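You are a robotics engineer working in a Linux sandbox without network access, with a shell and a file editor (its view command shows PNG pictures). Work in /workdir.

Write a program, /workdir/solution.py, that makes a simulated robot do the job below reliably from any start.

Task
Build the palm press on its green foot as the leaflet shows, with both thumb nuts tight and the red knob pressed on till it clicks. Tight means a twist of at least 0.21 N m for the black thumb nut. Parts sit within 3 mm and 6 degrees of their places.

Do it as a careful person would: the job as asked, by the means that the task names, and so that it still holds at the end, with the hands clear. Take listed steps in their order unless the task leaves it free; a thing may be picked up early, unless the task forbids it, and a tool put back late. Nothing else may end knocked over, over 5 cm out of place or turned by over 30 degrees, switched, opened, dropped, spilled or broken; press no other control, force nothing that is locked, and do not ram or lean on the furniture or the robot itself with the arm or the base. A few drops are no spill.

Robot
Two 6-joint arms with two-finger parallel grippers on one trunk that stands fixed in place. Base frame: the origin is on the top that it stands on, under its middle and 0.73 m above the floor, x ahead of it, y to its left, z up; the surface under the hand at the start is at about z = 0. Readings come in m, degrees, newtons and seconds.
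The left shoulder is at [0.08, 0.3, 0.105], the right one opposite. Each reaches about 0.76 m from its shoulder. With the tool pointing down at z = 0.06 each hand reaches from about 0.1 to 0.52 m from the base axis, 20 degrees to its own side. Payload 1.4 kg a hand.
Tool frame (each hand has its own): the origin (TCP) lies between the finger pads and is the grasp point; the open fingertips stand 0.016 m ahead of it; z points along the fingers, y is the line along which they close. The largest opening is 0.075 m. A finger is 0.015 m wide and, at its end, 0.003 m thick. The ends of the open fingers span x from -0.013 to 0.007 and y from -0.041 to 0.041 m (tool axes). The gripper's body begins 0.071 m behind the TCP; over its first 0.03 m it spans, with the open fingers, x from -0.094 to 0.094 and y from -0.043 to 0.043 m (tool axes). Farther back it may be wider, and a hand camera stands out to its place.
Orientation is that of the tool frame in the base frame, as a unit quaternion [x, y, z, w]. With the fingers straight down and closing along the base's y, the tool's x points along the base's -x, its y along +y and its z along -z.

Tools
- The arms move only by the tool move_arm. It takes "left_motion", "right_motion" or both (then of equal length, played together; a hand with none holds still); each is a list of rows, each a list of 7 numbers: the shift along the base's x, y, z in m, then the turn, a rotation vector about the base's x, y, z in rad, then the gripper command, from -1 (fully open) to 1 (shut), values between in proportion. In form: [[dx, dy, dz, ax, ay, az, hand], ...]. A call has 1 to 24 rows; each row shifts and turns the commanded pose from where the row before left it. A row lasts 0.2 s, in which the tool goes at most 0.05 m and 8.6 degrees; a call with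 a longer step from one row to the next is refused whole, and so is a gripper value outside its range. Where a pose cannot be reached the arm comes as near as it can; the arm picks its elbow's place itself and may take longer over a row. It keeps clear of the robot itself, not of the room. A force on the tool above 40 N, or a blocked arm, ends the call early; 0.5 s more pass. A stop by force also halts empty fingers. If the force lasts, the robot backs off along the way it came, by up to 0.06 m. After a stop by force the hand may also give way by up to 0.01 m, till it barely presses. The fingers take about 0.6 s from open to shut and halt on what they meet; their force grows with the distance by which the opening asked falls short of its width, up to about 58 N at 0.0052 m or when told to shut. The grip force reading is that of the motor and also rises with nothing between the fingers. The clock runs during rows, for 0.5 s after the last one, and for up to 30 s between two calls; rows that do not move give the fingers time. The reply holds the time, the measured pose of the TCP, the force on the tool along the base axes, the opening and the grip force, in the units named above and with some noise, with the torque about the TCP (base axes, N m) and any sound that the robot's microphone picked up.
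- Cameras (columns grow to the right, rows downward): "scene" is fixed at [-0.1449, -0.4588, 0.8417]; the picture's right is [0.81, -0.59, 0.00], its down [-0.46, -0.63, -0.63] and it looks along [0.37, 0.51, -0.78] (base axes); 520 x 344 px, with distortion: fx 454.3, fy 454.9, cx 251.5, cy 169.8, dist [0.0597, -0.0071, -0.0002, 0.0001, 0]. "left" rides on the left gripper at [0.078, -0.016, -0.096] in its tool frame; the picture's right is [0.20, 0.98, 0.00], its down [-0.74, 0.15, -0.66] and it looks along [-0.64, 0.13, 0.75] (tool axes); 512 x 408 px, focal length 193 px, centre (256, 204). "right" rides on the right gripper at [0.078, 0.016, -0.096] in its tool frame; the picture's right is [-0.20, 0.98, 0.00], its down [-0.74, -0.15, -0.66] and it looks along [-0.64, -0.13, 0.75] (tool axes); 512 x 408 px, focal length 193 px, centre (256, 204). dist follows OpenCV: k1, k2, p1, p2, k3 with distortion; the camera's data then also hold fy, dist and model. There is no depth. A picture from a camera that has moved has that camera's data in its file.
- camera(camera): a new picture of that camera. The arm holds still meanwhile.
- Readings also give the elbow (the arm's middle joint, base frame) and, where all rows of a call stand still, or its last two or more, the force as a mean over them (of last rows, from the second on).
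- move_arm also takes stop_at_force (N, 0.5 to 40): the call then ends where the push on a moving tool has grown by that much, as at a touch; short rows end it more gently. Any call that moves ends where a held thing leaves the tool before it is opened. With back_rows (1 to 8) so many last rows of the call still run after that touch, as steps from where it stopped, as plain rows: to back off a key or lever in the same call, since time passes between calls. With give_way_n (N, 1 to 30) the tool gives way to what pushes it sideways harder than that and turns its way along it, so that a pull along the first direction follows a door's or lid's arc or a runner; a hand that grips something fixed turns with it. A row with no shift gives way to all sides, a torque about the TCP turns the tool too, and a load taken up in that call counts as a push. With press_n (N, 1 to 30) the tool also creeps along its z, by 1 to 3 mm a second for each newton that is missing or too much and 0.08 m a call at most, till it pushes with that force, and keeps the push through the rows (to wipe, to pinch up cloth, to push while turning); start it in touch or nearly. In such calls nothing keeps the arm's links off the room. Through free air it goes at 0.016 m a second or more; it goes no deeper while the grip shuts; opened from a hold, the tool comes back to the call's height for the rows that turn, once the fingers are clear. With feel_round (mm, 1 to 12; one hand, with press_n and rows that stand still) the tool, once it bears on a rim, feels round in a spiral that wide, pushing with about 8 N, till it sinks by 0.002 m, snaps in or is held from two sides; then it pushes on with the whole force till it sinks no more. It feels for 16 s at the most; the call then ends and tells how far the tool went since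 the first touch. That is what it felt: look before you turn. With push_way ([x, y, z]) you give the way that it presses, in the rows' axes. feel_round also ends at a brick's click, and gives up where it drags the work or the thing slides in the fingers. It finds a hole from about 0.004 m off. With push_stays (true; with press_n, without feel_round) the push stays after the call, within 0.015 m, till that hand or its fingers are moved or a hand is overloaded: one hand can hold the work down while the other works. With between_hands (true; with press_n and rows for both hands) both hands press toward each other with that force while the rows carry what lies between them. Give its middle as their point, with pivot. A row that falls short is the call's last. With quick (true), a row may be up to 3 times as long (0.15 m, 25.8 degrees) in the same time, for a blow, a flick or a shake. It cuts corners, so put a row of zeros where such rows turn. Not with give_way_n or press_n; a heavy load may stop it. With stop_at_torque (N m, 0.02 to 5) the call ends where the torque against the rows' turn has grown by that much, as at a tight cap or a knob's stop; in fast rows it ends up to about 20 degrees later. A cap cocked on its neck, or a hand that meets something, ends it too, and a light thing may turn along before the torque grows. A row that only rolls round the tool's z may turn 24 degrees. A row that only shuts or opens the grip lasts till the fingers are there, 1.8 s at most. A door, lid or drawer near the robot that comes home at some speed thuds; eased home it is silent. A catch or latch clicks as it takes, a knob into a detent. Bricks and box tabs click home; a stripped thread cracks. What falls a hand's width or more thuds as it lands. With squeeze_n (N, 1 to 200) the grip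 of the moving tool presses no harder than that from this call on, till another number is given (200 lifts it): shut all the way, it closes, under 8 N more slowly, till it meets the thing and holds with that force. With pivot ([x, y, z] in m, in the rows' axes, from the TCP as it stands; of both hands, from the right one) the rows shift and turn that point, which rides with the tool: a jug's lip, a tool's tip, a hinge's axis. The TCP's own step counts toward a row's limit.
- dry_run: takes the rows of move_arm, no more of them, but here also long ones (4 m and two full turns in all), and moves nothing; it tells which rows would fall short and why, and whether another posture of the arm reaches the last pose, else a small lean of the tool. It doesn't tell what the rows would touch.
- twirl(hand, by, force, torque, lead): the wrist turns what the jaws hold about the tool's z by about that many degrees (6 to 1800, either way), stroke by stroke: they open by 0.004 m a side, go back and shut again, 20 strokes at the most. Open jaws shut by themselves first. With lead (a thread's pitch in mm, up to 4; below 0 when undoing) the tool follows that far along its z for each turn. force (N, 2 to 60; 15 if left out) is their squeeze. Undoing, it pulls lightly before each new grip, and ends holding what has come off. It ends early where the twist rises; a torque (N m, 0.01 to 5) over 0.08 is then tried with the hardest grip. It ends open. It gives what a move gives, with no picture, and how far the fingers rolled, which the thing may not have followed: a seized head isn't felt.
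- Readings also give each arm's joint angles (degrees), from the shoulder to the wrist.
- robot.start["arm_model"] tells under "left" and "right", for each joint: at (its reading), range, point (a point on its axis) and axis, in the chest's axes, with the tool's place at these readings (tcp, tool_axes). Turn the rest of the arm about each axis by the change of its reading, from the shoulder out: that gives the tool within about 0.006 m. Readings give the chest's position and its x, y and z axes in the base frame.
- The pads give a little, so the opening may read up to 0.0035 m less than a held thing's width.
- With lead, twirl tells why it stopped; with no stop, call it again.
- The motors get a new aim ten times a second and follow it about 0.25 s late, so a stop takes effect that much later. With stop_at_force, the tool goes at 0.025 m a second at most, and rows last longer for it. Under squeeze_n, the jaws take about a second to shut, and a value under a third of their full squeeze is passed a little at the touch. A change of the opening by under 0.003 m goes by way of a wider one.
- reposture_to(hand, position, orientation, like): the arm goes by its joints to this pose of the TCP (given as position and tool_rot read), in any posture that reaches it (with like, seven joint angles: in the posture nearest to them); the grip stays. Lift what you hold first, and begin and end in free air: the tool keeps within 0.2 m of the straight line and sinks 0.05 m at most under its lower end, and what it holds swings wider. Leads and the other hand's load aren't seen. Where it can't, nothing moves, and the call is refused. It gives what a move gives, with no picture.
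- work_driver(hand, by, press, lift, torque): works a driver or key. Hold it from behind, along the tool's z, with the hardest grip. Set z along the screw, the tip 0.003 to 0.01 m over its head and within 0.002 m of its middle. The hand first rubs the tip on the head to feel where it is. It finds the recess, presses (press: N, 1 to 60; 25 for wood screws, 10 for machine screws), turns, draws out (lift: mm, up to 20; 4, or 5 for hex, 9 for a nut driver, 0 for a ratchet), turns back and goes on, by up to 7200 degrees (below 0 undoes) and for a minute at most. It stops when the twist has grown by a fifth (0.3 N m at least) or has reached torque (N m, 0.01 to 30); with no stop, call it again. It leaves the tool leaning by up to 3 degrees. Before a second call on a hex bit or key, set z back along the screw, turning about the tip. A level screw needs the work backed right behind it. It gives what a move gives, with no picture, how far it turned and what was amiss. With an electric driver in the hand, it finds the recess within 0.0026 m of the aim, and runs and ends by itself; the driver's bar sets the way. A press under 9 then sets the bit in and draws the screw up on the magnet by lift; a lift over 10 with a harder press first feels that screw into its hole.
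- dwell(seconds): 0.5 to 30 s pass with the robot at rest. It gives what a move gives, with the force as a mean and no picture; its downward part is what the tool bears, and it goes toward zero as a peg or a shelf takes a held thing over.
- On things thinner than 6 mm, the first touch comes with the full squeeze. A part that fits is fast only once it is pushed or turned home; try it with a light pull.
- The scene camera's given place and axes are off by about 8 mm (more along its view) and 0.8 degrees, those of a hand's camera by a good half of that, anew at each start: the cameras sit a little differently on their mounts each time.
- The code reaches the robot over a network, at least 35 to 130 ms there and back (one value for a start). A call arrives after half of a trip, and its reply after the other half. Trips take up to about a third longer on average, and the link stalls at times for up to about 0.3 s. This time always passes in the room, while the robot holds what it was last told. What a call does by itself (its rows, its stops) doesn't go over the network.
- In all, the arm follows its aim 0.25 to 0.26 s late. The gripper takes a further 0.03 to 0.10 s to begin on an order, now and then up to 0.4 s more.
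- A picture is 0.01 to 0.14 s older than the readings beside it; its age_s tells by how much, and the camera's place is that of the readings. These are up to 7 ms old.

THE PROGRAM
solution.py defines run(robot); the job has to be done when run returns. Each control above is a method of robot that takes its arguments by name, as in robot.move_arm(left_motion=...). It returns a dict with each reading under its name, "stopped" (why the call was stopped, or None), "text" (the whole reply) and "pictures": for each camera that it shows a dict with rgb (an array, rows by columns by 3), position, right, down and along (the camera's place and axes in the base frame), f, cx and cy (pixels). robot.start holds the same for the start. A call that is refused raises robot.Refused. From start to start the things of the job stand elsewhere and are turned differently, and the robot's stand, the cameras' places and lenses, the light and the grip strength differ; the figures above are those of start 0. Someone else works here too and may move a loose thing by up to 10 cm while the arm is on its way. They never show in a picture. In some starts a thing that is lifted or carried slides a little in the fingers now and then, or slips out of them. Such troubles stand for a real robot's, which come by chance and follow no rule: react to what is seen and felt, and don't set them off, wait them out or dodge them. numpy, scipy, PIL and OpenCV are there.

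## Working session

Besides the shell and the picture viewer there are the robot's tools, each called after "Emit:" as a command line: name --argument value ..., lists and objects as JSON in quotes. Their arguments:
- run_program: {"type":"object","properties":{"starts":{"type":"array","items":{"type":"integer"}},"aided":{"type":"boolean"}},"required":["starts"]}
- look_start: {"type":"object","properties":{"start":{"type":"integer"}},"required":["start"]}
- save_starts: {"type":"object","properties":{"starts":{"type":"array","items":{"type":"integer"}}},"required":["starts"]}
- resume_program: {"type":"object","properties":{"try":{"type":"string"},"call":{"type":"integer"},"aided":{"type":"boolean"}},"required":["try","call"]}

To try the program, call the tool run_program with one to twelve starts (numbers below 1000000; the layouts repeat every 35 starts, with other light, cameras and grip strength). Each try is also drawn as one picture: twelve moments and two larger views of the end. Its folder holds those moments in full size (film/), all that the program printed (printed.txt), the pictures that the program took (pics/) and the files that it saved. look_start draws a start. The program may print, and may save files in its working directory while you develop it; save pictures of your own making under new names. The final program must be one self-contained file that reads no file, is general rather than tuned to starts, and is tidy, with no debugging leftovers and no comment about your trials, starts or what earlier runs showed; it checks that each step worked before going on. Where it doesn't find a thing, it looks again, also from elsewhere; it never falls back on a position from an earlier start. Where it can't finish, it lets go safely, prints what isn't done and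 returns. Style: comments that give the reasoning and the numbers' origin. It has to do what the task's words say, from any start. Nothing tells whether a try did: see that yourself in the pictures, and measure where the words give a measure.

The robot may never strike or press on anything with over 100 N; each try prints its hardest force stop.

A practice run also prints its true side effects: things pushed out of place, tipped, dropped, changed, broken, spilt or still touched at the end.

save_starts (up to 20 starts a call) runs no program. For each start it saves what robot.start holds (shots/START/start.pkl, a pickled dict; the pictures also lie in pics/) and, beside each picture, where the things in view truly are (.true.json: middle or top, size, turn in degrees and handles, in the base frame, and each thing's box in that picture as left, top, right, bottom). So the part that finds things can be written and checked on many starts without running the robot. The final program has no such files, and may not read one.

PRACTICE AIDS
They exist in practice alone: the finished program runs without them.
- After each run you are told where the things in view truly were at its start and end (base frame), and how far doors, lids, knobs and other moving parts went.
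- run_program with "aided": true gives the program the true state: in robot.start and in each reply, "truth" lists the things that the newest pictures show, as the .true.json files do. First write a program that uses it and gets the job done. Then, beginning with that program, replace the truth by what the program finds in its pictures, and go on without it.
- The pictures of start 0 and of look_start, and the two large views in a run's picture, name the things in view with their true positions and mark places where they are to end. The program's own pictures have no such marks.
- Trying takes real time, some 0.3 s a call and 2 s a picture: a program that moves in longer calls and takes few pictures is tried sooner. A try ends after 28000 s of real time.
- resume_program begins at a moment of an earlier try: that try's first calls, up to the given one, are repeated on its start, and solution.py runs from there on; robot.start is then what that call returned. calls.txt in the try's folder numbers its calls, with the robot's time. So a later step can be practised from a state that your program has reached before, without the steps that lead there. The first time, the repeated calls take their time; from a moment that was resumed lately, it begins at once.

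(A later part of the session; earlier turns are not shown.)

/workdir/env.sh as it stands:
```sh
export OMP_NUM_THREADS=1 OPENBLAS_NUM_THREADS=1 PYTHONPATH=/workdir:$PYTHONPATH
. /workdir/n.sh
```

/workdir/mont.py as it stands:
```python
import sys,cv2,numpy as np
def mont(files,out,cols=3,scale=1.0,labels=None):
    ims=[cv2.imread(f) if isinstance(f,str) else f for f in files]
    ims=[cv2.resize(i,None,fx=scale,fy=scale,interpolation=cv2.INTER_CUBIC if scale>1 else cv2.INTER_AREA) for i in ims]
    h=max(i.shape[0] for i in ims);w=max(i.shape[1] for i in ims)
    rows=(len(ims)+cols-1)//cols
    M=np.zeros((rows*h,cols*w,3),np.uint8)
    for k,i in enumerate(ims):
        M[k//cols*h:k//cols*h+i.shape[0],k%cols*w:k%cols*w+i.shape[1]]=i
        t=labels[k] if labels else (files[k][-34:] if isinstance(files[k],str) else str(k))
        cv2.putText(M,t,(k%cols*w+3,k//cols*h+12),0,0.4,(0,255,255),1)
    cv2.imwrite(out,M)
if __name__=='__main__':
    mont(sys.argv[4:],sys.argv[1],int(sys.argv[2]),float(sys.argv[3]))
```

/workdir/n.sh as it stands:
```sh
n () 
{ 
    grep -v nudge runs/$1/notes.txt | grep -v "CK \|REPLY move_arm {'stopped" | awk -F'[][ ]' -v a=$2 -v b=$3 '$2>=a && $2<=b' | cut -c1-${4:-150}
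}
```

Emit:
run_program --starts '[70,71,72,73,74,75,76,77,78,79,80,81]' --aided true

```text
start 70: the program ran to its end; ended at 587 s after 336 calls; force stops 0; side effects: none; picture: runs/032_start70/film.png
truly, at the start (base frame, m): brass nest die middle [0.156, 0.156, 0.01], turned -42.0 degrees; spacer sleeve middle [0.441, -0.005, 0.038], turned -143.0 degrees; spacer sleeve middle [0.249, 0.192, 0.038], turned -174.0 degrees; green press bridge middle [0.394, -0.103, 0.012], turned 0.0 degrees; return spring middle [0.222, -0.008, 0.008], turned 86.0 degrees; steel ram middle [0.297, -0.194, 0.051], turned -107.0 degrees; black thumb nut middle [0.371, 0.051, 0.008], turned -83.0 degrees; black thumb nut middle [0.175, -0.104, 0.008], turned 48.0 degrees; red palm knob middle [0.247, -0.309, 0.016], turned 94.0 degrees; big plunger middle [0.387, 0.283, 0.016], turned -60.0 degrees; short steel spring coils middle [0.387, 0.327, 0.016], slid to 0.0 (shut 0.0, open 0.007); big plunger middle [0.349, 0.283, 0.016], turned -130.0 degrees; ram holder middle [0.38, -0.255, 0.019], turned -90.0 degrees; short steel spring middle [0.387, 0.327, 0.009], turned 90.0 degrees; short steel spring coils middle [0.349, 0.327, 0.016], slid to 0.0 (shut 0.0, open 0.007); short steel spring middle [0.349, 0.327, 0.009], turned 90.0 degrees
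truly, at the end (base frame, m): brass nest die middle [0.279, -0.04, 0.02], turned -44.0 degrees; spacer sleeve middle [0.279, -0.09, 0.056], turned -133.0 degrees; spacer sleeve middle [0.28, 0.011, 0.056], turned 127.0 degrees; green press bridge middle [0.365, -0.08, 0.023], turned -15.0 degrees; steel ram middle [0.297, -0.194, 0.051], turned -107.0 degrees; black thumb nut middle [0.371, 0.051, 0.008], turned -83.0 degrees; red palm knob middle [0.247, -0.309, 0.016], turned 94.0 degrees; big plunger middle [0.311, 0.283, 0.016], turned 160.0 degrees; big plunger middle [0.349, 0.283, 0.016], turned -130.0 degrees; big plunger middle [0.273, 0.283, 0.016], turned 90.0 degrees; big plunger middle [0.387, 0.283, 0.016], turned -60.0 degrees; ram holder middle [0.38, -0.255, 0.019], turned -90.0 degrees; spring and plunger holder middle [0.33, 0.305, 0.006], turned -90.0 degrees; set of cord locks leaflet middle [0.544, 0.5, 0.133], turned -90.0 degrees
truly, parts that move: short steel spring coils slides from 0 (shut) to 7 (open) mm: 0 at the start, 0 to 0 on the way, 0 at the end; return spring coils slides from 0 (shut) to 14 (open) mm: 0 at the start, 0 to 0 on the way, 0 at the end

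start 71: the program ran to its end; ended at 4876 s after 2200 calls; force stops 0; side effects: none; picture: runs/032_start71/film.png
truly, at the start (base frame, m): brass nest die middle [0.366, 0.085, 0.01], turned 47.0 degrees; spacer sleeve middle [0.144, 0.042, 0.038], turned -66.0 degrees; spacer sleeve middle [0.124, 0.106, 0.038], turned -23.0 degrees; green press bridge middle [0.184, -0.149, 0.012], turned -107.0 degrees; steel ram middle [0.316, -0.026, 0.051], turned -81.0 degrees; black thumb nut middle [0.378, 0.241, 0.008], turned 60.0 degrees; black thumb nut middle [0.332, 0.145, 0.008], turned -8.0 degrees; red palm knob middle [0.208, -0.005, 0.016], turned -171.0 degrees; big plunger middle [0.337, 0.433, 0.016], turned -60.0 degrees; big plunger middle [0.299, 0.433, 0.016], turned -130.0 degrees; short steel spring coils middle [0.337, 0.477, 0.016], slid to 0.0 (shut 0.0, open 0.007); short steel spring middle [0.337, 0.477, 0.009], turned 90.0 degrees; spring and plunger holder middle [0.28, 0.455, 0.006], turned -90.0 degrees; ram holder middle [0.33, -0.105, 0.019], turned -90.0 degrees; short steel spring coils middle [0.299, 0.477, 0.016], slid to 0.0 (shut 0.0, open 0.007); short steel spring middle [0.299, 0.477, 0.009], turned 90.0 degrees
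truly, at the end (base frame, m): brass nest die middle [0.231, 0.11, 0.026], turned 56.0 degrees; spacer sleeve middle [0.229, 0.16, 0.056], turned -108.0 degrees; green press bridge middle [0.23, 0.11, 0.105], turned -90.0 degrees; steel ram middle [0.284, 0.038, 0.051], turned -73.0 degrees; black thumb nut middle [0.23, 0.06, 0.124], turned 11.0 degrees; black thumb nut middle [0.23, 0.16, 0.124], turned 10.0 degrees; red palm knob middle [0.208, -0.005, 0.016], turned -171.0 degrees; return spring coils middle [0.231, 0.111, 0.132], slid to 0.0 (shut 0.0, open 0.014); spring and plunger holder middle [0.28, 0.455, 0.006], turned -90.0 degrees; ram holder middle [0.33, -0.105, 0.019], turned -90.0 degrees; palm press leaflet middle [0.551, 0.079, 0.133], turned -96.0 degrees
truly, parts that move: short steel spring coils slides from 0 (shut) to 7 (open) mm: 0 at the start, 0 to 0 on the way, 0 at the end; return spring coils slides from 0 (shut) to 14 (open) mm: 0 at the start, 0 to 1 on the way, 0 at the end

start 72: the program ran to its end; ended at 1039 s after 662 calls; force stops 0; side effects: none; picture: runs/032_start72/film.png
truly, at the start (base frame, m): brass nest die middle [0.446, 0.204, 0.01], turned 62.0 degrees; spacer sleeve middle [0.216, 0.094, 0.038], turned 55.0 degrees; spacer sleeve middle [0.394, 0.349, 0.038], turned -110.0 degrees; green press bridge middle [0.254, -0.248, 0.012], turned 114.0 degrees; return spring middle [0.378, 0.112, 0.008], turned 163.0 degrees; steel ram middle [0.451, 0.093, 0.051], turned -101.0 degrees; black thumb nut middle [0.354, -0.022, 0.008], turned -138.0 degrees; black thumb nut middle [0.231, 0.364, 0.008], turned -104.0 degrees; red palm knob middle [0.244, -0.033, 0.016], turned -18.0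 degrees; big plunger middle [0.387, 0.433, 0.016], turned -60.0 degrees; big plunger middle [0.349, 0.433, 0.016], turned -130.0 degrees; big plunger middle [0.311, 0.433, 0.016], turned 160.0 degrees; return spring coils middle [0.378, 0.112, 0.023], slid to 0.0 (shut 0.0, open 0.014); spring and plunger holder middle [0.33, 0.455, 0.006], turned -90.0 degrees; short steel spring coils middle [0.387, 0.477, 0.016], slid to 0.0 (shut 0.0, open 0.007); big plunger middle [0.273, 0.433, 0.016], turned 90.0 degrees
truly, at the end (base frame, m): brass nest die middle [0.28, 0.11, 0.02], turned -23.0 degrees; spacer sleeve middle [0.28, 0.16, 0.056], turned 23.0 degrees; spacer sleeve middle [0.28, 0.06, 0.056], turned -149.0 degrees; green press bridge middle [0.28, 0.11, 0.105], turned -90.0 degrees; return spring middle [0.281, 0.11, 0.117], turned 149.0 degrees; steel ram middle [0.279, 0.11, 0.106], turned -69.0 degrees; black thumb nut middle [0.28, 0.16, 0.124], turned -108.0 degrees; black thumb nut middle [0.28, 0.06, 0.124], turned -144.0 degrees; red palm knob middle [0.279, 0.11, 0.162], turned -17.0 degrees; return spring coils middle [0.281, 0.11, 0.13], slid to 0.0012 (shut 0.0, open 0.014); big plunger middle [0.311, 0.433, 0.016], turned 160.0 degrees; big plunger middle [0.349, 0.433, 0.016], turned -130.0 degrees; big plunger middle [0.273, 0.433, 0.016], turned 90.0 degrees; big plunger middle [0.387, 0.433, 0.016], turned -60.0 degrees; spring and plunger holder middle [0.33, 0.455, 0.006], turned -90.0 degrees; ram holder middle [0.38, -0.105, 0.019], turned -90.0 degrees
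truly, parts that move: return spring coils slides from 0 (shut) to 14 (open) mm: 0 at the start, 0 to 1.8 on the way, 1.2 at the end; short steel spring coils slides from 0 (shut) to 7 (open) mm: 0 at the start, 0 to 0 on the way, 0 at the end

start 73: the program ran to its end; ended at 1212 s after 744 calls; force stops 0; side effects: none; picture: runs/032_start73/film.png
truly, at the start (base frame, m): brass nest die middle [0.167, -0.069, 0.01], turned 137.0 degrees; spacer sleeve middle [0.386, -0.042, 0.038], turned 96.0 degrees; spacer sleeve middle [0.456, 0.336, 0.038], turned -4.0 degrees; green press bridge middle [0.248, -0.224, 0.012], turned 176.0 degrees; return spring middle [0.307, -0.16, 0.008], turned -37.0 degrees; steel ram middle [0.368, 0.137, 0.051], turned 127.0 degrees; black thumb nut middle [0.253, -0.092, 0.008], turned 121.0 degrees; black thumb nut middle [0.315, -0.101, 0.008], turned 174.0 degrees; red palm knob middle [0.431, 0.042, 0.016], turned -89.0 degrees; big plunger middle [0.387, 0.383, 0.016], turned -60.0 degrees; big plunger middle [0.349, 0.383, 0.016], turned -130.0 degrees; big plunger middle [0.311, 0.383, 0.016], turned 160.0 degrees; short steel spring coils middle [0.387, 0.427, 0.016], slid to 0.0 (shut 0.0, open 0.007); spring and plunger holder middle [0.33, 0.405, 0.006], turned -90.0 degrees; short steel spring coils middle [0.349, 0.427, 0.016], slid to 0.0 (shut 0.0, open 0.007); ram holder middle [0.38, -0.155, 0.019], turned -90.0 degrees
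truly, at the end (base frame, m): brass nest die middle [0.28, 0.059, 0.02], turned -15.0 degrees; spacer sleeve middle [0.28, 0.111, 0.056], turned 94.0 degrees; spacer sleeve middle [0.28, 0.01, 0.056], turned -44.0 degrees; green press bridge middle [0.28, 0.06, 0.105], turned -90.0 degrees; black thumb nut middle [0.28, 0.01, 0.124], turned 132.0 degrees; black thumb nut middle [0.28, 0.11, 0.124], turned -166.0 degrees; red palm knob middle [0.28, 0.059, 0.162], turned -145.0 degrees; big plunger middle [0.311, 0.383, 0.016], turned 160.0 degrees; big plunger middle [0.349, 0.383, 0.016], turned -130.0 degrees; big plunger middle [0.273, 0.383, 0.016], turned 90.0 degrees; big plunger middle [0.387, 0.383, 0.016], turned -60.0 degrees; spring and plunger holder middle [0.33, 0.405, 0.006], turned -90.0 degrees; ram holder middle [0.38, -0.155, 0.019], turned -90.0 degrees
truly, parts that move: short steel spring coils slides from 0 (shut) to 7 (open) mm: 0 at the start, 0 to 0 on the way, 0 at the end; return spring coils slides from 0 (shut) to 14 (open) mm: 0 at the start, 0 to 5.7 on the way, 1.2 at the end

start 74: the program ran to its end; ended at 1086 s after 676 calls; force stops 0; side effects: none; picture: runs/032_start74/film.png
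truly, at the start (base frame, m): brass nest die middle [0.331, 0.111, 0.01], turned 80.0 degrees; spacer sleeve middle [0.137, 0.055, 0.038], turned -13.0 degrees; spacer sleeve middle [0.338, -0.038, 0.038], turned 123.0 degrees; green press bridge middle [0.167, -0.037, 0.012], turned 150.0 degrees; return spring middle [0.416, -0.016, 0.008], turned 169.0 degrees; steel ram middle [0.309, -0.211, 0.051], turned -11.0 degrees; black thumb nut middle [0.101, 0.13, 0.008], turned -95.0 degrees; black thumb nut middle [0.481, 0.263, 0.008], turned -14.0 degrees; red palm knob middle [0.252, -0.192, 0.016], turned 175.0 degrees; big plunger middle [0.387, 0.333, 0.016], turned -60.0 degrees; big plunger middle [0.349, 0.333, 0.016], turned -130.0 degrees; short steel spring coils middle [0.387, 0.377, 0.016], slid to 0.0 (shut 0.0, open 0.007); short steel spring middle [0.387, 0.377, 0.009], turned 90.0 degrees; big plunger middle [0.311, 0.333, 0.016], turned 160.0 degrees; short steel spring coils middle [0.349, 0.377, 0.016], slid to 0.0 (shut 0.0, open 0.007); ram holder middle [0.38, -0.205, 0.019], turned -90.0 degrees
truly, at the end (base frame, m): brass nest die middle [0.28, 0.01, 0.02], turned 127.0 degrees; spacer sleeve middle [0.28, 0.06, 0.056], turned -50.0 degrees; spacer sleeve middle [0.28, -0.041, 0.056], turned 126.0 degrees; green press bridge middle [0.28, 0.01, 0.105], turned 90.0 degrees; return spring middle [0.28, 0.011, 0.117], turned -157.0 degrees; steel ram middle [0.28, 0.01, 0.106], turned 8.0 degrees; black thumb nut middle [0.28, 0.06, 0.124], turned -147.0 degrees; black thumb nut middle [0.28, -0.04, 0.124], turned -64.0 degrees; red palm knob middle [0.28, 0.01, 0.162], turned 166.0 degrees; big plunger middle [0.311, 0.333, 0.016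], turned 160.0 degrees; big plunger middle [0.349, 0.333, 0.016], turned -130.0 degrees; big plunger middle [0.273, 0.333, 0.016], turned 90.0 degrees; big plunger middle [0.387, 0.333, 0.016], turned -60.0 degrees; spring and plunger holder middle [0.33, 0.355, 0.006], turned -90.0 degrees; ram holder middle [0.38, -0.205, 0.019], turned -90.0 degrees; return spring coils middle [0.28, 0.011, 0.13], slid to 0.0012 (shut 0.0, open 0.014)
truly, parts that move: short steel spring coils slides from 0 (shut) to 7 (open) mm: 0 at the start, 0 to 0 on the way, 0 at the end; return spring coils slides from 0 (shut) to 14 (open) mm: 0 at the start, 0 to 2.5 on the way, 1.2 at the end

start 75: the program ran to its end; ended at 1357 s after 756 calls; force stops 0; side effects: none; picture: runs/032_start75/film.png
truly, at the start (base frame, m): brass nest die middle [0.137, 0.132, 0.01], turned 138.0 degrees; spacer sleeve middle [0.333, 0.016, 0.038], turned 108.0 degrees; spacer sleeve middle [0.241, 0.266, 0.038], turned -156.0 degrees; green press bridge middle [0.235, -0.317, 0.012], turned 109.0 degrees; return spring middle [0.264, -0.078, 0.008], turned -83.0 degrees; steel ram middle [0.088, -0.023, 0.051], turned 20.0 degrees; black thumb nut middle [0.166, 0.058, 0.008], turned -41.0 degrees; red palm knob middle [0.248, -0.15, 0.016], turned 45.0 degrees; big plunger middle [0.337, 0.383, 0.016], turned -60.0 degrees; big plunger middle [0.299, 0.383, 0.016], turned -130.0 degrees; short steel spring coils middle [0.337, 0.427, 0.016], slid to 0.0 (shut 0.0, open 0.007); short steel spring middle [0.337, 0.427, 0.009], turned 90.0 degrees; ram holder middle [0.33, -0.155, 0.019], turned -90.0 degrees; big plunger middle [0.261, 0.383, 0.016], turned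 160.0 degrees; short steel spring coils middle [0.299, 0.427, 0.016], slid to 0.0 (shut 0.0, open 0.007); spring and plunger holder middle [0.28, 0.405, 0.006], turned -90.0 degrees
truly, at the end (base frame, m): brass nest die middle [0.23, 0.06, 0.02], turned 96.0 degrees; spacer sleeve middle [0.23, 0.009, 0.056], turned 153.0 degrees; spacer sleeve middle [0.23, 0.111, 0.056], turned -177.0 degrees; green press bridge middle [0.23, 0.059, 0.105], turned -90.0 degrees; return spring middle [0.23, 0.058, 0.117], turned 48.0 degrees; steel ram middle [0.23, 0.059, 0.106], turned 1.0 degrees; black thumb nut middle [0.23, 0.11, 0.124], turned 125.0 degrees; black thumb nut middle [0.23, 0.01, 0.124], turned 32.0 degrees; red palm knob middle [0.23, 0.059, 0.162], turned 67.0 degrees; big plunger middle [0.337, 0.383, 0.016], turned -60.0 degrees; big plunger middle [0.299, 0.383, 0.016], turned -130.0 degrees; big plunger middle [0.261, 0.383, 0.016], turned 160.0 degrees; return spring coils middle [0.23, 0.058, 0.13], slid to 0.0011 (shut 0.0, open 0.014); big plunger middle [0.223, 0.383, 0.016], turned 90.0 degrees; spring and plunger holder middle [0.28, 0.405, 0.006], turned -90.0 degrees; ram holder middle [0.33, -0.155, 0.019], turned -90.0 degrees
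truly, parts that move: short steel spring coils slides from 0 (shut) to 7 (open) mm: 0 at the start, 0 to 0 on the way, 0 at the end; return spring coils slides from 0 (shut) to 14 (open) mm: 0 at the start, 0 to 3.1 on the way, 1.1 at the end

start 76: the program ran to its end; ended at 1496 s after 1040 calls; force stops 0; side effects: none; picture: runs/032_start76/film.png
truly, at the start (base frame, m): brass nest die middle [0.424, 0.183, 0.01], turned -109.0 degrees; spacer sleeve middle [0.217, -0.031, 0.038], turned -140.0 degrees; spacer sleeve middle [0.427, 0.049, 0.038], turned -7.0 degrees; green press bridge middle [0.264, -0.184, 0.012], turned 165.0 degrees; steel ram middle [0.349, 0.135, 0.051], turned -139.0 degrees; black thumb nut middle [0.23, 0.217, 0.008], turned -117.0 degrees; black thumb nut middle [0.355, 0.199, 0.008], turned 28.0 degrees; red palm knob middle [0.26, -0.28, 0.016], turned -120.0 degrees; big plunger middle [0.387, 0.333, 0.016], turned -60.0 degrees; big plunger middle [0.349, 0.333, 0.016], turned -130.0 degrees; short steel spring coils middle [0.387, 0.377, 0.016], slid to 0.0 (shut 0.0, open 0.007); short steel spring middle [0.387, 0.377, 0.009], turned 90.0 degrees; big plunger middle [0.311, 0.333, 0.016], turned 160.0 degrees; ram holder middle [0.38, -0.205, 0.019], turned -90.0 degrees; short steel spring coils middle [0.349, 0.377, 0.016], slid to 0.0 (shut 0.0, open 0.007); spring and plunger holder middle [0.33, 0.355, 0.006], turned -90.0 degrees
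truly, at the end (base frame, m): brass nest die middle [0.28, 0.01, 0.02], turned -130.0 degrees; spacer sleeve middle [0.28, -0.041, 0.056], turned -114.0 degrees; spacer sleeve middle [0.28, 0.059, 0.056], turned -15.0 degrees; green press bridge middle [0.281, 0.01, 0.105], turned -90.0 degrees; return spring middle [0.281, 0.009, 0.117], turned 10.0 degrees; steel ram middle [0.313, 0.069, 0.069], turned -151.0 degrees; black thumb nut middle [0.28, -0.04, 0.124], turned 171.0 degrees; black thumb nut middle [0.28, 0.06, 0.124], turned 40.0 degrees; red palm knob middle [0.26, -0.28, 0.016], turned -120.0 degrees; big plunger middle [0.311, 0.333, 0.016], turned 160.0 degrees; ram holder middle [0.38, -0.205, 0.019], turned -90.0 degrees; big plunger middle [0.349, 0.333, 0.016], turned -130.0 degrees; big plunger middle [0.273, 0.333, 0.016], turned 90.0 degrees; big plunger middle [0.387, 0.333, 0.016], turned -60.0 degrees; spring and plunger holder middle [0.33, 0.355, 0.006], turned -90.0 degrees; return spring coils middle [0.281, 0.009, 0.132], slid to 0.0 (shut 0.0, open 0.014)
truly, parts that move: short steel spring coils slides from 0 (shut) to 7 (open) mm: 0 at the start, 0 to 0 on the way, 0 at the end; return spring coils slides from 0 (shut) to 14 (open) mm: 0 at the start, 0 to 0.1 on the way, 0 at the end

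start 77: the program ran to its end; ended at 1153 s after 727 calls; force stops 0; side effects: none; picture: runs/032_start77/film.png
truly, at the start (base frame, m): brass nest die middle [0.284, -0.155, 0.01], turned -115.0 degrees; spacer sleeve middle [0.301, 0.087, 0.038], turned -129.0 degrees; spacer sleeve middle [0.21, 0.139, 0.038], turned -89.0 degrees; green press bridge middle [0.372, -0.359, 0.012], turned 178.0 degrees; return spring middle [0.37, -0.07, 0.008], turned -101.0 degrees; steel ram middle [0.382, -0.124, 0.051], turned -131.0 degrees; black thumb nut middle [0.178, -0.025, 0.008], turned -109.0 degrees; black thumb nut middle [0.388, 0.17, 0.008], turned 143.0 degrees; red palm knob middle [0.136, -0.186, 0.016], turned 68.0 degrees; big plunger middle [0.387, 0.283, 0.016], turned -60.0 degrees; short steel spring coils middle [0.387, 0.327, 0.016], slid to 0.0 (shut 0.0, open 0.007); ram holder middle [0.38, -0.255, 0.019], turned -90.0 degrees; big plunger middle [0.349, 0.283, 0.016], turned -130.0 degrees; short steel spring middle [0.387, 0.327, 0.009], turned 90.0 degrees; short steel spring coils middle [0.349, 0.327, 0.016], slid to 0.0 (shut 0.0, open 0.007); short steel spring middle [0.349, 0.327, 0.009], turned 90.0 degrees
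truly, at the end (base frame, m): brass nest die middle [0.28, -0.04, 0.02], turned 107.0 degrees; spacer sleeve middle [0.28, -0.09, 0.056], turned -163.0 degrees; spacer sleeve middle [0.28, 0.011, 0.056], turned -102.0 degrees; green press bridge middle [0.28, -0.041, 0.105], turned -90.0 degrees; return spring middle [0.28, -0.042, 0.117], turned -114.0 degrees; steel ram middle [0.279, -0.041, 0.106], turned -71.0 degrees; black thumb nut middle [0.28, -0.09, 0.124], turned -133.0 degrees; black thumb nut middle [0.28, 0.01, 0.124], turned 112.0 degrees; red palm knob middle [0.279, -0.041, 0.162], turned 102.0 degrees; ram holder middle [0.38, -0.255, 0.019], turned -90.0 degrees; return spring coils middle [0.28, -0.042, 0.13], slid to 0.0012 (shut 0.0, open 0.014); short steel spring coils middle [0.311, 0.327, 0.016], slid to 0.0 (shut 0.0, open 0.007); big plunger middle [0.311, 0.283, 0.016], turned 160.0 degrees; big plunger middle [0.273, 0.283, 0.016], turned 90.0 degrees; big plunger middle [0.349, 0.283, 0.016], turned -130.0 degrees; big plunger middle [0.387, 0.283, 0.016], turned -60.0 degrees
truly, parts that move: short steel spring coils slides from 0 (shut) to 7 (open) mm: 0 at the start, 0 to 0 on the way, 0 at the end; return spring coils slides from 0 (shut) to 14 (open) mm: 0 at the start, 0 to 2.8 on the way, 1.2 at the end

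start 78: the program ran to its end; ended at 883 s after 545 calls; force stops 0; side effects: none; picture: runs/032_start78/film.png
truly, at the start (base frame, m): brass nest die middle [0.373, 0.118, 0.01], turned 60.0 degrees; spacer sleeve middle [0.205, 0.373, 0.038], turned 146.0 degrees; spacer sleeve middle [0.268, 0.157, 0.038], turned 159.0 degrees; green press bridge middle [0.118, 0.091, 0.012], turned -113.0 degrees; return spring middle [0.274, -0.205, 0.008], turned -59.0 degrees; steel ram middle [0.394, -0.022, 0.051], turned -61.0 degrees; black thumb nut middle [0.401, 0.265, 0.008], turned -53.0 degrees; black thumb nut middle [0.275, 0.322, 0.008], turned -102.0 degrees; red palm knob middle [0.336, -0.179, 0.016], turned -42.0 degrees; big plunger middle [0.387, 0.383, 0.016], turned -60.0 degrees; big plunger middle [0.349, 0.383, 0.016], turned -130.0 degrees; big plunger middle [0.311, 0.383, 0.016], turned 160.0 degrees; short steel spring coils middle [0.387, 0.427, 0.016], slid to 0.0 (shut 0.0, open 0.007); spring and plunger holder middle [0.33, 0.405, 0.006], turned -90.0 degrees; short steel spring coils middle [0.349, 0.427, 0.016], slid to 0.0 (shut 0.0, open 0.007); short steel spring middle [0.349, 0.427, 0.009], turned 90.0 degrees
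truly, at the end (base frame, m): brass nest die middle [0.279, 0.06, 0.02], turned 180.0 degrees; spacer sleeve middle [0.28, 0.011, 0.056], turned 16.0 degrees; spacer sleeve middle [0.279, 0.11, 0.056], turned 48.0 degrees; green press bridge middle [0.279, 0.06, 0.105], turned -90.0 degrees; return spring middle [0.28, 0.061, 0.117], turned -59.0 degrees; steel ram middle [0.279, 0.06, 0.106], turned -82.0 degrees; black thumb nut middle [0.28, 0.01, 0.124], turned -97.0 degrees; black thumb nut middle [0.28, 0.11, 0.124], turned -103.0 degrees; red palm knob middle [0.279, 0.06, 0.162], turned -3.0 degrees; return spring coils middle [0.28, 0.061, 0.13], slid to 0.0012 (shut 0.0, open 0.014); big plunger middle [0.311, 0.383, 0.016], turned 160.0 degrees; big plunger middle [0.349, 0.383, 0.016], turned -130.0 degrees; big plunger middle [0.273, 0.383, 0.016], turned 90.0 degrees; big plunger middle [0.387, 0.383, 0.016], turned -60.0 degrees; spring and plunger holder middle [0.33, 0.405, 0.006], turned -90.0 degrees; palm press leaflet middle [0.564, 0.126, 0.133], turned -86.0 degrees
truly, parts that move: short steel spring coils slides from 0 (shut) to 7 (open) mm: 0 at the start, 0 to 0 on the way, 0 at the end; return spring coils slides from 0 (shut) to 14 (open) mm: 0 at the start, 0 to 2.2 on the way, 1.2 at the end

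start 79: the program ran to its end; ended at 628 s after 446 calls; force stops 0; side effects: pp bridge is still touched; picture: runs/032_start79/film.png
truly, at the start (base frame, m): brass nest die middle [0.209, 0.186, 0.01], turned -65.0 degrees; spacer sleeve middle [0.304, 0.156, 0.038], turned 137.0 degrees; spacer sleeve middle [0.255, 0.271, 0.038], turned -145.0 degrees; green press bridge middle [0.069, 0.146, 0.012], turned -88.0 degrees; return spring middle [0.165, -0.119, 0.008], turned 40.0 degrees; steel ram middle [0.307, 0.11, 0.051], turned 0.0 degrees; black thumb nut middle [0.248, -0.096, 0.008], turned -116.0 degrees; black thumb nut middle [0.2, 0.283, 0.008], turned 47.0 degrees; red palm knob middle [0.127, 0.017, 0.016], turned 85.0 degrees; big plunger middle [0.337, 0.383, 0.016], turned -60.0 degrees; big plunger middle [0.299, 0.383, 0.016], turned -130.0 degrees; short steel spring coils middle [0.337, 0.427, 0.016], slid to 0.0 (shut 0.0, open 0.007); short steel spring middle [0.337, 0.427, 0.009], turned 90.0 degrees; ram holder middle [0.33, -0.155, 0.019], turned -90.0 degrees; short steel spring coils middle [0.299, 0.427, 0.016], slid to 0.0 (shut 0.0, open 0.007); spring and plunger holder middle [0.28, 0.405, 0.006], turned -90.0 degrees
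truly, at the end (base frame, m): brass nest die middle [0.23, 0.059, 0.02], turned 3.0 degrees; spacer sleeve middle [0.231, 0.01, 0.056], turned 125.0 degrees; spacer sleeve middle [0.231, 0.11, 0.056], turned 165.0 degrees; green press bridge middle [0.078, 0.123, 0.037], turned -80.0 degrees; return spring middle [0.165, -0.119, 0.008], turned 40.0 degrees; steel ram middle [0.307, 0.11, 0.051], turned 0.0 degrees; black thumb nut middle [0.248, -0.096, 0.008], turned -116.0 degrees; black thumb nut middle [0.2, 0.283, 0.008], turned 47.0 degrees; red palm knob middle [0.127, 0.017, 0.016], turned 85.0 degrees; return spring coils middle [0.165, -0.119, 0.023], slid to 0.0 (shut 0.0, open 0.014); ram holder middle [0.33, -0.155, 0.019], turned -90.0 degrees; big plunger middle [0.223, 0.383, 0.016], turned 90.0 degrees; big plunger middle [0.337, 0.383, 0.016], turned -60.0 degrees; big plunger middle [0.299, 0.383, 0.016], turned -130.0 degrees; spring and plunger holder middle [0.28, 0.405, 0.006], turned -90.0 degrees; palm press leaflet middle [0.513, 0.085, 0.133], turned -92.0 degrees
truly, parts that move: short steel spring coils slides from 0 (shut) to 7 (open) mm: 0 at the start, 0 to 0 on the way, 0 at the end; return spring coils slides from 0 (shut) to 14 (open) mm: 0 at the start, 0 to 0 on the way, 0 at the end

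start 80: the program ran to its end; ended at 1270 s after 808 calls; force stops 0; side effects: none; picture: runs/032_start80/film.png
truly, at the start (base frame, m): brass nest die middle [0.273, -0.046, 0.01], turned -39.0 degrees; spacer sleeve middle [0.186, 0.145, 0.038], turned -132.0 degrees; spacer sleeve middle [0.241, 0.299, 0.038], turned 149.0 degrees; green press bridge middle [0.228, 0.223, 0.012], turned -10.0 degrees; return spring middle [0.157, -0.153, 0.008], turned -176.0 degrees; steel ram middle [0.389, 0.066, 0.051], turned -84.0 degrees; black thumb nut middle [0.182, -0.02, 0.008], turned -144.0 degrees; black thumb nut middle [0.26, -0.139, 0.008], turned 48.0 degrees; red palm knob middle [0.344, -0.259, 0.016], turned -173.0 degrees; big plunger middle [0.387, 0.383, 0.016], turned -60.0 degrees; big plunger middle [0.349, 0.383, 0.016], turned -130.0 degrees; big plunger middle [0.311, 0.383, 0.016], turned 160.0 degrees; short steel spring coils middle [0.387, 0.427, 0.016], slid to 0.0 (shut 0.0, open 0.007); spring and plunger holder middle [0.33, 0.405, 0.006], turned -90.0 degrees; short steel spring coils middle [0.349, 0.427, 0.016], slid to 0.0 (shut 0.0, open 0.007); ram holder middle [0.38, -0.155, 0.019], turned -90.0 degrees
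truly, at the end (base frame, m): brass nest die middle [0.279, 0.06, 0.02], turned 145.0 degrees; spacer sleeve middle [0.28, 0.01, 0.056], turned -151.0 degrees; spacer sleeve middle [0.28, 0.11, 0.056], turned 151.0 degrees; green press bridge middle [0.28, 0.06, 0.105], turned -90.0 degrees; return spring middle [0.28, 0.059, 0.117], turned -136.0 degrees; steel ram middle [0.28, 0.06, 0.106], turned -149.0 degrees; black thumb nut middle [0.28, 0.01, 0.124], turned -123.0 degrees; black thumb nut middle [0.28, 0.11, 0.124], turned 54.0 degrees; red palm knob middle [0.28, 0.06, 0.162], turned -121.0 degrees; big plunger middle [0.311, 0.383, 0.016], turned 160.0 degrees; big plunger middle [0.349, 0.383, 0.016], turned -130.0 degrees; big plunger middle [0.273, 0.383, 0.016], turned 90.0 degrees; big plunger middle [0.387, 0.383, 0.016], turned -60.0 degrees; spring and plunger holder middle [0.33, 0.405, 0.006], turned -90.0 degrees; ram holder middle [0.382, -0.157, 0.019], turned -89.0 degrees
truly, parts that move: short steel spring coils slides from 0 (shut) to 7 (open) mm: 0 at the start, 0 to 0 on the way, 0 at the end; return spring coils slides from 0 (shut) to 14 (open) mm: 0 at the start, 0 to 2.7 on the way, 1.2 at the end

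start 81: the program ran to its end; ended at 1109 s after 648 calls; force stops 0; side effects: none; picture: runs/032_start81/film.png
truly, at the start (base frame, m): brass nest die middle [0.147, 0.18, 0.01], turned 144.0 degrees; spacer sleeve middle [0.291, 0.165, 0.038], turned -49.0 degrees; spacer sleeve middle [0.284, 0.273, 0.038], turned -147.0 degrees; green press bridge middle [0.235, -0.101, 0.012], turned 65.0 degrees; return spring middle [0.107, -0.035, 0.008], turned -79.0 degrees; steel ram middle [0.11, 0.048, 0.051], turned -74.0 degrees; black thumb nut middle [0.371, 0.217, 0.008], turned 142.0 degrees; black thumb nut middle [0.328, 0.111, 0.008], turned 133.0 degrees; red palm knob middle [0.108, -0.17, 0.016], turned 33.0 degrees; big plunger middle [0.337, 0.383, 0.016], turned -60.0 degrees; big plunger middle [0.299, 0.383, 0.016], turned -130.0 degrees; short steel spring coils middle [0.337, 0.427, 0.016], slid to 0.0 (shut 0.0, open 0.007); short steel spring middle [0.337, 0.427, 0.009], turned 90.0 degrees; ram holder middle [0.33, -0.155, 0.019], turned -90.0 degrees; big plunger middle [0.261, 0.383, 0.016], turned 160.0 degrees; short steel spring coils middle [0.299, 0.427, 0.016], slid to 0.0 (shut 0.0, open 0.007)
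truly, at the end (base frame, m): brass nest die middle [0.229, 0.06, 0.02], turned 115.0 degrees; spacer sleeve middle [0.23, 0.01, 0.056], turned -125.0 degrees; spacer sleeve middle [0.23, 0.11, 0.056], turned 174.0 degrees; green press bridge middle [0.23, 0.06, 0.105], turned 90.0 degrees; return spring middle [0.23, 0.06, 0.117], turned -136.0 degrees; steel ram middle [0.229, 0.06, 0.106], turned -57.0 degrees; black thumb nut middle [0.23, 0.01, 0.124], turned 92.0 degrees; black thumb nut middle [0.23, 0.11, 0.124], turned 169.0 degrees; red palm knob middle [0.229, 0.06, 0.162], turned 81.0 degrees; big plunger middle [0.337, 0.383, 0.016], turned -60.0 degrees; big plunger middle [0.299, 0.383, 0.016], turned -130.0 degrees; big plunger middle [0.261, 0.383, 0.016], turned 160.0 degrees; return spring coils middle [0.23, 0.06, 0.13], slid to 0.0012 (shut 0.0, open 0.014); big plunger middle [0.223, 0.383, 0.016], turned 90.0 degrees; spring and plunger holder middle [0.28, 0.405, 0.006], turned -90.0 degrees; ram holder middle [0.33, -0.155, 0.019], turned -90.0 degrees
truly, parts that move: short steel spring coils slides from 0 (shut) to 7 (open) mm: 0 at the start, 0 to 0 on the way, 0 at the end; return spring coils slides from 0 (shut) to 14 (open) mm: 0 at the start, 0 to 4.5 on the way, 1.2 at the end
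```

```bash
cd /workdir && . ./env.sh; for s in 70 71 76 79; do echo == $s; grep -E "FORCED|TROUBLE|HOPELESS|sighted|END" runs/032_start$s/notes.txt | grep -v "forced drop" | awk -F'[][ ]' '$2>100' | cut -c1-125 | head -32; done; grep -c FORCED runs/032_start*/notes.txt | cut -d: -f2 | tr '\n' ' '
```

```text
== 70
[107 182s] FORCED DROP die [0.163 0.131 0.044]
[125 211s] sighted die [0.165 0.132 0.009] -1.000 0.404 0.348
[235 376s] FORCED DROP bridge [ 0.358 -0.076  0.145]
[253 404s] sighted bridge [ 0.367 -0.065  0.012] 1.000 0.318 0.252
[260 436s] TROUBLE the bridge has moved
[296 488s] TROUBLE the bridge sticks above its seat
[308 505s] TROUBLE the bridge lies the other way up
[316 523s] TROUBLE the bridge is not where it was expected
[333 550s] sighted bridge [ 0.24  -0.048  0.036] 0.001 0.395 0.242
[333 550s] HOPELESS no hand can get at the bridge
[333 550s] PRINT HOPELESS no hand can get at the bridge
[336 587s] END real 1004.234 cpu 142.902
== 71
[105 181s] FORCED DROP die [0.248 0.104 0.074]
[189 341s] TROUBLE the left arm has no clear way
[204 365s] sighted die [0.234 0.109 0.031] 0.000 0.241 0.466
[218 417s] TROUBLE the die was missed by the fingers
[284 543s] sighted die [0.234 0.111 0.028] -1.000 0.221 0.346
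[314 623s] TROUBLE the die is not where it was expected
[335 660s] sighted die [0.233 0.11  0.028] -1.000 0.230 0.315
[344 693s] TROUBLE the die is not where it was expected
[373 747s] TROUBLE left arm: out of reach
[391 774s] sighted die [0.233 0.112 0.028] -1.000 0.221 0.338
[398 803s] TROUBLE the die is not where it was expected
[413 827s] sighted die [0.226 0.111 0.028] 1.000 0.243 0.400
[448 931s] TROUBLE the die is not where it was expected
[463 955s] sighted die [0.225 0.111 0.028] 1.000 0.241 0.400
[478 997s] TROUBLE the die was missed by the fingers
[498 1032s] sighted die [0.233 0.11  0.028] -1.000 0.221 0.308
[507 1062s] TROUBLE the die is not where it was expected
[587 1216s] TROUBLE the left arm has no clear way
[602 1240s] sighted die [0.232 0.114 0.031] 0.000 0.241 0.449
[602 1240s] HOPELESS no hand can get at the die
[602 1240s] PRINT HOPELESS no hand can get at the die
[676 1382s] FORCED DROP bridge [ 0.206 -0.123  0.061]
[696 1413s] sighted bridge [ 0.204 -0.122  0.012] 1.000 0.503 0.377
[837 1616s] FORCED DROP ram [0.291 0.044 0.132]
[859 1655s] sighted ram [0.286 0.037 0.049] 1.000 0.275 0.342
[937 1878s] TROUBLE the left arm has no clear way
[1016 2068s] TROUBLE the left arm has no clear way
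[1095 2261s] TROUBLE the left arm has no clear way
[1120 2315s] TROUBLE left arm: out of reach
[1199 2502s] TROUBLE the left arm has no clear way
[1278 2691s] TROUBLE the left arm has no clear way
[1357 2880s] TROUBLE the left arm has no clear way
== 76
[106 176s] FORCED DROP die [0.421 0.154 0.059]
[124 202s] sighted die [0.467 0.135 0.01 ] 1.000 0.457 0.299
[188 304s] FORCED DROP sleeve [0.361 0.007 0.044]
[211 341s] sighted sleeve [0.364 0.009 0.038] 1.000 0.333 0.463
[351 531s] FORCED DROP nut [0.352 0.159 0.121]
[369 558s] sighted nut [0.466 0.089 0.007] 1.000 0.334 0.353
[377 578s] TROUBLE the nut is not where it was expected
[395 608s] sighted nut [0.465 0.091 0.007] 1.000 0.350 0.423
[401 622s] TROUBLE the nut is not where it was expected
[417 649s] sighted nut [0.465 0.091 0.007] 1.000 0.374 0.448
[432 682s] FORCED DROP ram [0.319 0.062 0.141]
[449 705s] sighted ram [ 0.465 -0.206  0.011] 0.099 0.215 0.345
[455 719s] TROUBLE the nut is not where it was expected
[470 744s] sighted nut [0.465 0.092 0.007] 1.000 0.381 0.422
[568 877s] TROUBLE the nut does not go in
[650 982s] TROUBLE the nut does not go in
[743 1102s] TROUBLE the nut does not go in
[824 1205s] TROUBLE the nut does not go in
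[908 1314s] TROUBLE the nut does not go in
[936 1348s] TROUBLE the nut is not seen in the fingers
[992 1417s] FORCED DROP spring [0.212 0.06  0.12 ]
[1013 1451s] sighted spring [0.21  0.056 0.014] 1.000 0.194 0.383
[1038 1491s] HOPELESS no hand can get at the ram
[1038 1491s] PRINT HOPELESS no hand can get at the ram
[1040 1496s] END real 2174.487 cpu 155.185
== 79
[106 173s] FORCED DROP die [0.212 0.161 0.134]
[125 199s] sighted die [0.225 0.165 0.01 ] -1.000 0.368 0.418
[294 429s] TROUBLE the bridge has slid in the fingers
[298 434s] FORCED DROP bridge [0.062 0.148 0.015]
[314 455s] sighted bridge [0.068 0.146 0.012] 1.000 0.503 0.343
[336 504s] TROUBLE the right hand does not get where it is sent
[342 512s] TROUBLE the bridge is not seen in the fingers
[347 517s] TROUBLE the bridge is not seen in the fingers
[352 522s] TROUBLE the bridge is not seen in the fingers
[357 526s] TROUBLE the bridge is not seen in the fingers
[362 531s] TROUBLE the bridge is not seen in the fingers
[368 538s] TROUBLE the bridge is not seen in the fingers
[374 546s] TROUBLE the bridge is not seen in the fingers
[380 554s] TROUBLE the bridge is not seen in the fingers
[386 562s] TROUBLE the bridge is not seen in the fingers
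[391 566s] TROUBLE the bridge is not seen in the fingers
[396 571s] TROUBLE the bridge is not seen in the fingers
[401 576s] TROUBLE the bridge is not seen in the fingers
[406 581s] TROUBLE the bridge is not seen in the fingers
[412 588s] TROUBLE the bridge is not seen in the fingers
[418 596s] TROUBLE the bridge is not seen in the fingers
[424 604s] TROUBLE the bridge is not seen in the fingers
[430 611s] TROUBLE the bridge is not seen in the fingers
[430 611s] HOPELESS too many tries have failed
[430 611s] PRINT HOPELESS too many tries have failed
[446 628s] END real 1097.119 cpu 98.532
2 3 7 4 7 6 5 4 3 2 5 5 
```

```bash
cd /workdir && . ./env.sh && n 032_start79 270 350 170 | grep -v nudge; python3 mont.py tmp/a.png 4 0.85 $(ls runs/032_start79/dbg/*bridge* | head -8)
```

```text
[270 399s] held sleeve [ 0.2  0.  -0.3 -0.   0.3 -0. ] 0.326 [([0.231, 0.111, 0.167], 0)]
[270 399s] receiver [ 0.183 -0.141  0.512]
[275 405s] homed 4 [ 0.397 -0.422  0.519]
[275 405s] hover [ -0.674   0.744 108.481] [0.03  0.108 0.13 ]
[276 407s] tap sleeve 0 5.599 [-0.9, 1.0, -0.2]
[277 410s] home sleeve 0 -0.157 [-0.3, 0.0, 0.8]
[281 415s] measure sleeve [0.8 0.6 0. ] 0.504 [([0.23, 0.11, 0.056], 0)]
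[281 415s] grasp bridge 0.586 left [ 0.   0.  26.5] 0.000 [ 0.33   0.235 -0.   ]
[285 418s] travel left [0.06  0.148 0.06 ] safety 1.000 10 0 False
[287 421s] measure bridge [-0.1 -0.9  0.5] 0.481 [([0.069, 0.146, 0.012], 0)]
[291 426s] homed 2 [ 0.057 -0.181 -0.264]
[292 428s] gripped bridge 17.400 50.800
[294 429s] held bridge [-1.3 -1.6  0.2 -6.9  5.8  0.6] 0.397 [([0.071, 0.14, 0.036], 8)]
[294 429s] PRINT the bridge has slid in the fingers
[294 429s] TROUBLE the bridge has slid in the fingers
[298 434s] FORCED DROP bridge [0.062 0.148 0.015]
[299 435s] PRINT forced drop
[299 435s] TROUBLE forced drop
[300 436s] PRINT the bridge has slipped out of the fingers
[304 440s] travel left [0.317 0.311 0.364] safety 1.000 16 0 False
[307 447s] travel right [0.179 0.157 0.19 ] safety 1.000 18 0 False
[311 452s] travel right [0.135 0.018 0.14 ] safety 1.000 6 0 False
[314 455s] travel right [ 0.014 -0.075  0.19 ] safety 0.300 0 2 True
[314 455s] sighted bridge [0.068 0.146 0.012] 1.000 0.503 0.343
[314 455s] grasp bridge 0.442 right [-50.    0.   13.5] -10.000 True
[318 475s] travel right [0.076 0.094 0.06 ] safety 0.864 23 0 False
[321 482s] measure bridge [ 0.2 -0.2  0.5] 0.568 [([0.076, 0.146, 0.012], 0)]
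[324 486s] homed 1 [-0.649  0.109 -0.155]
[325 488s] gripped bridge 35.600 51.100
[327 489s] held bridge [-0.5  0.  -0.   0.1  0.3 -0.2] 0.514 [([0.076, 0.14, 0.033], 2)]
[328 489s] travel right [0.221 0.005 0.159] safety 1.000 19 0 False
[330 494s] held bridge [ -7.1   0.  -28.9   0.   24.5  -0.1] 0.184 [([0.207, 0.052, 0.123], 29)]
[332 498s] held bridge [ -9.4  -0.  -20.7  -0.   21.3  -0.1] 0.553 [([0.208, 0.042, 0.13], 8)]
[332 498s] receiver [ 1.967 -0.504  0.116]
[336 504s] not homed [2.494 6.4   7.161] [[-0.247 -0.565 -0.28  -0.152 -0.175  0.254] [-0.326 -0.129  0.025 -0.679  0.343  0.263]]
[336 504s] PRINT the right hand does not get where it is sent
[336 504s] TROUBLE the right hand does not get where it is sent
[340 507s] travel right [0.079 0.082 0.038] safety 1.000 19 0 False
[342 512s] held bridge [ 3.1 -0.  -4.7 -0.1  1.4 -0. ] 0.000 [([0.077, 0.129, 0.043], 22)]
[342 512s] PRINT the bridge is not seen in the fingers
[342 512s] TROUBLE the bridge is not seen in the fingers
[347 517s] held bridge [ 3.1 -0.  -5.9 -0.1  1.8 -0. ] 0.000 [([0.077, 0.126, 0.04], 23)]
[347 517s] PRINT the bridge is not seen in the fingers
[347 517s] TROUBLE the bridge is not seen in the fingers
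```

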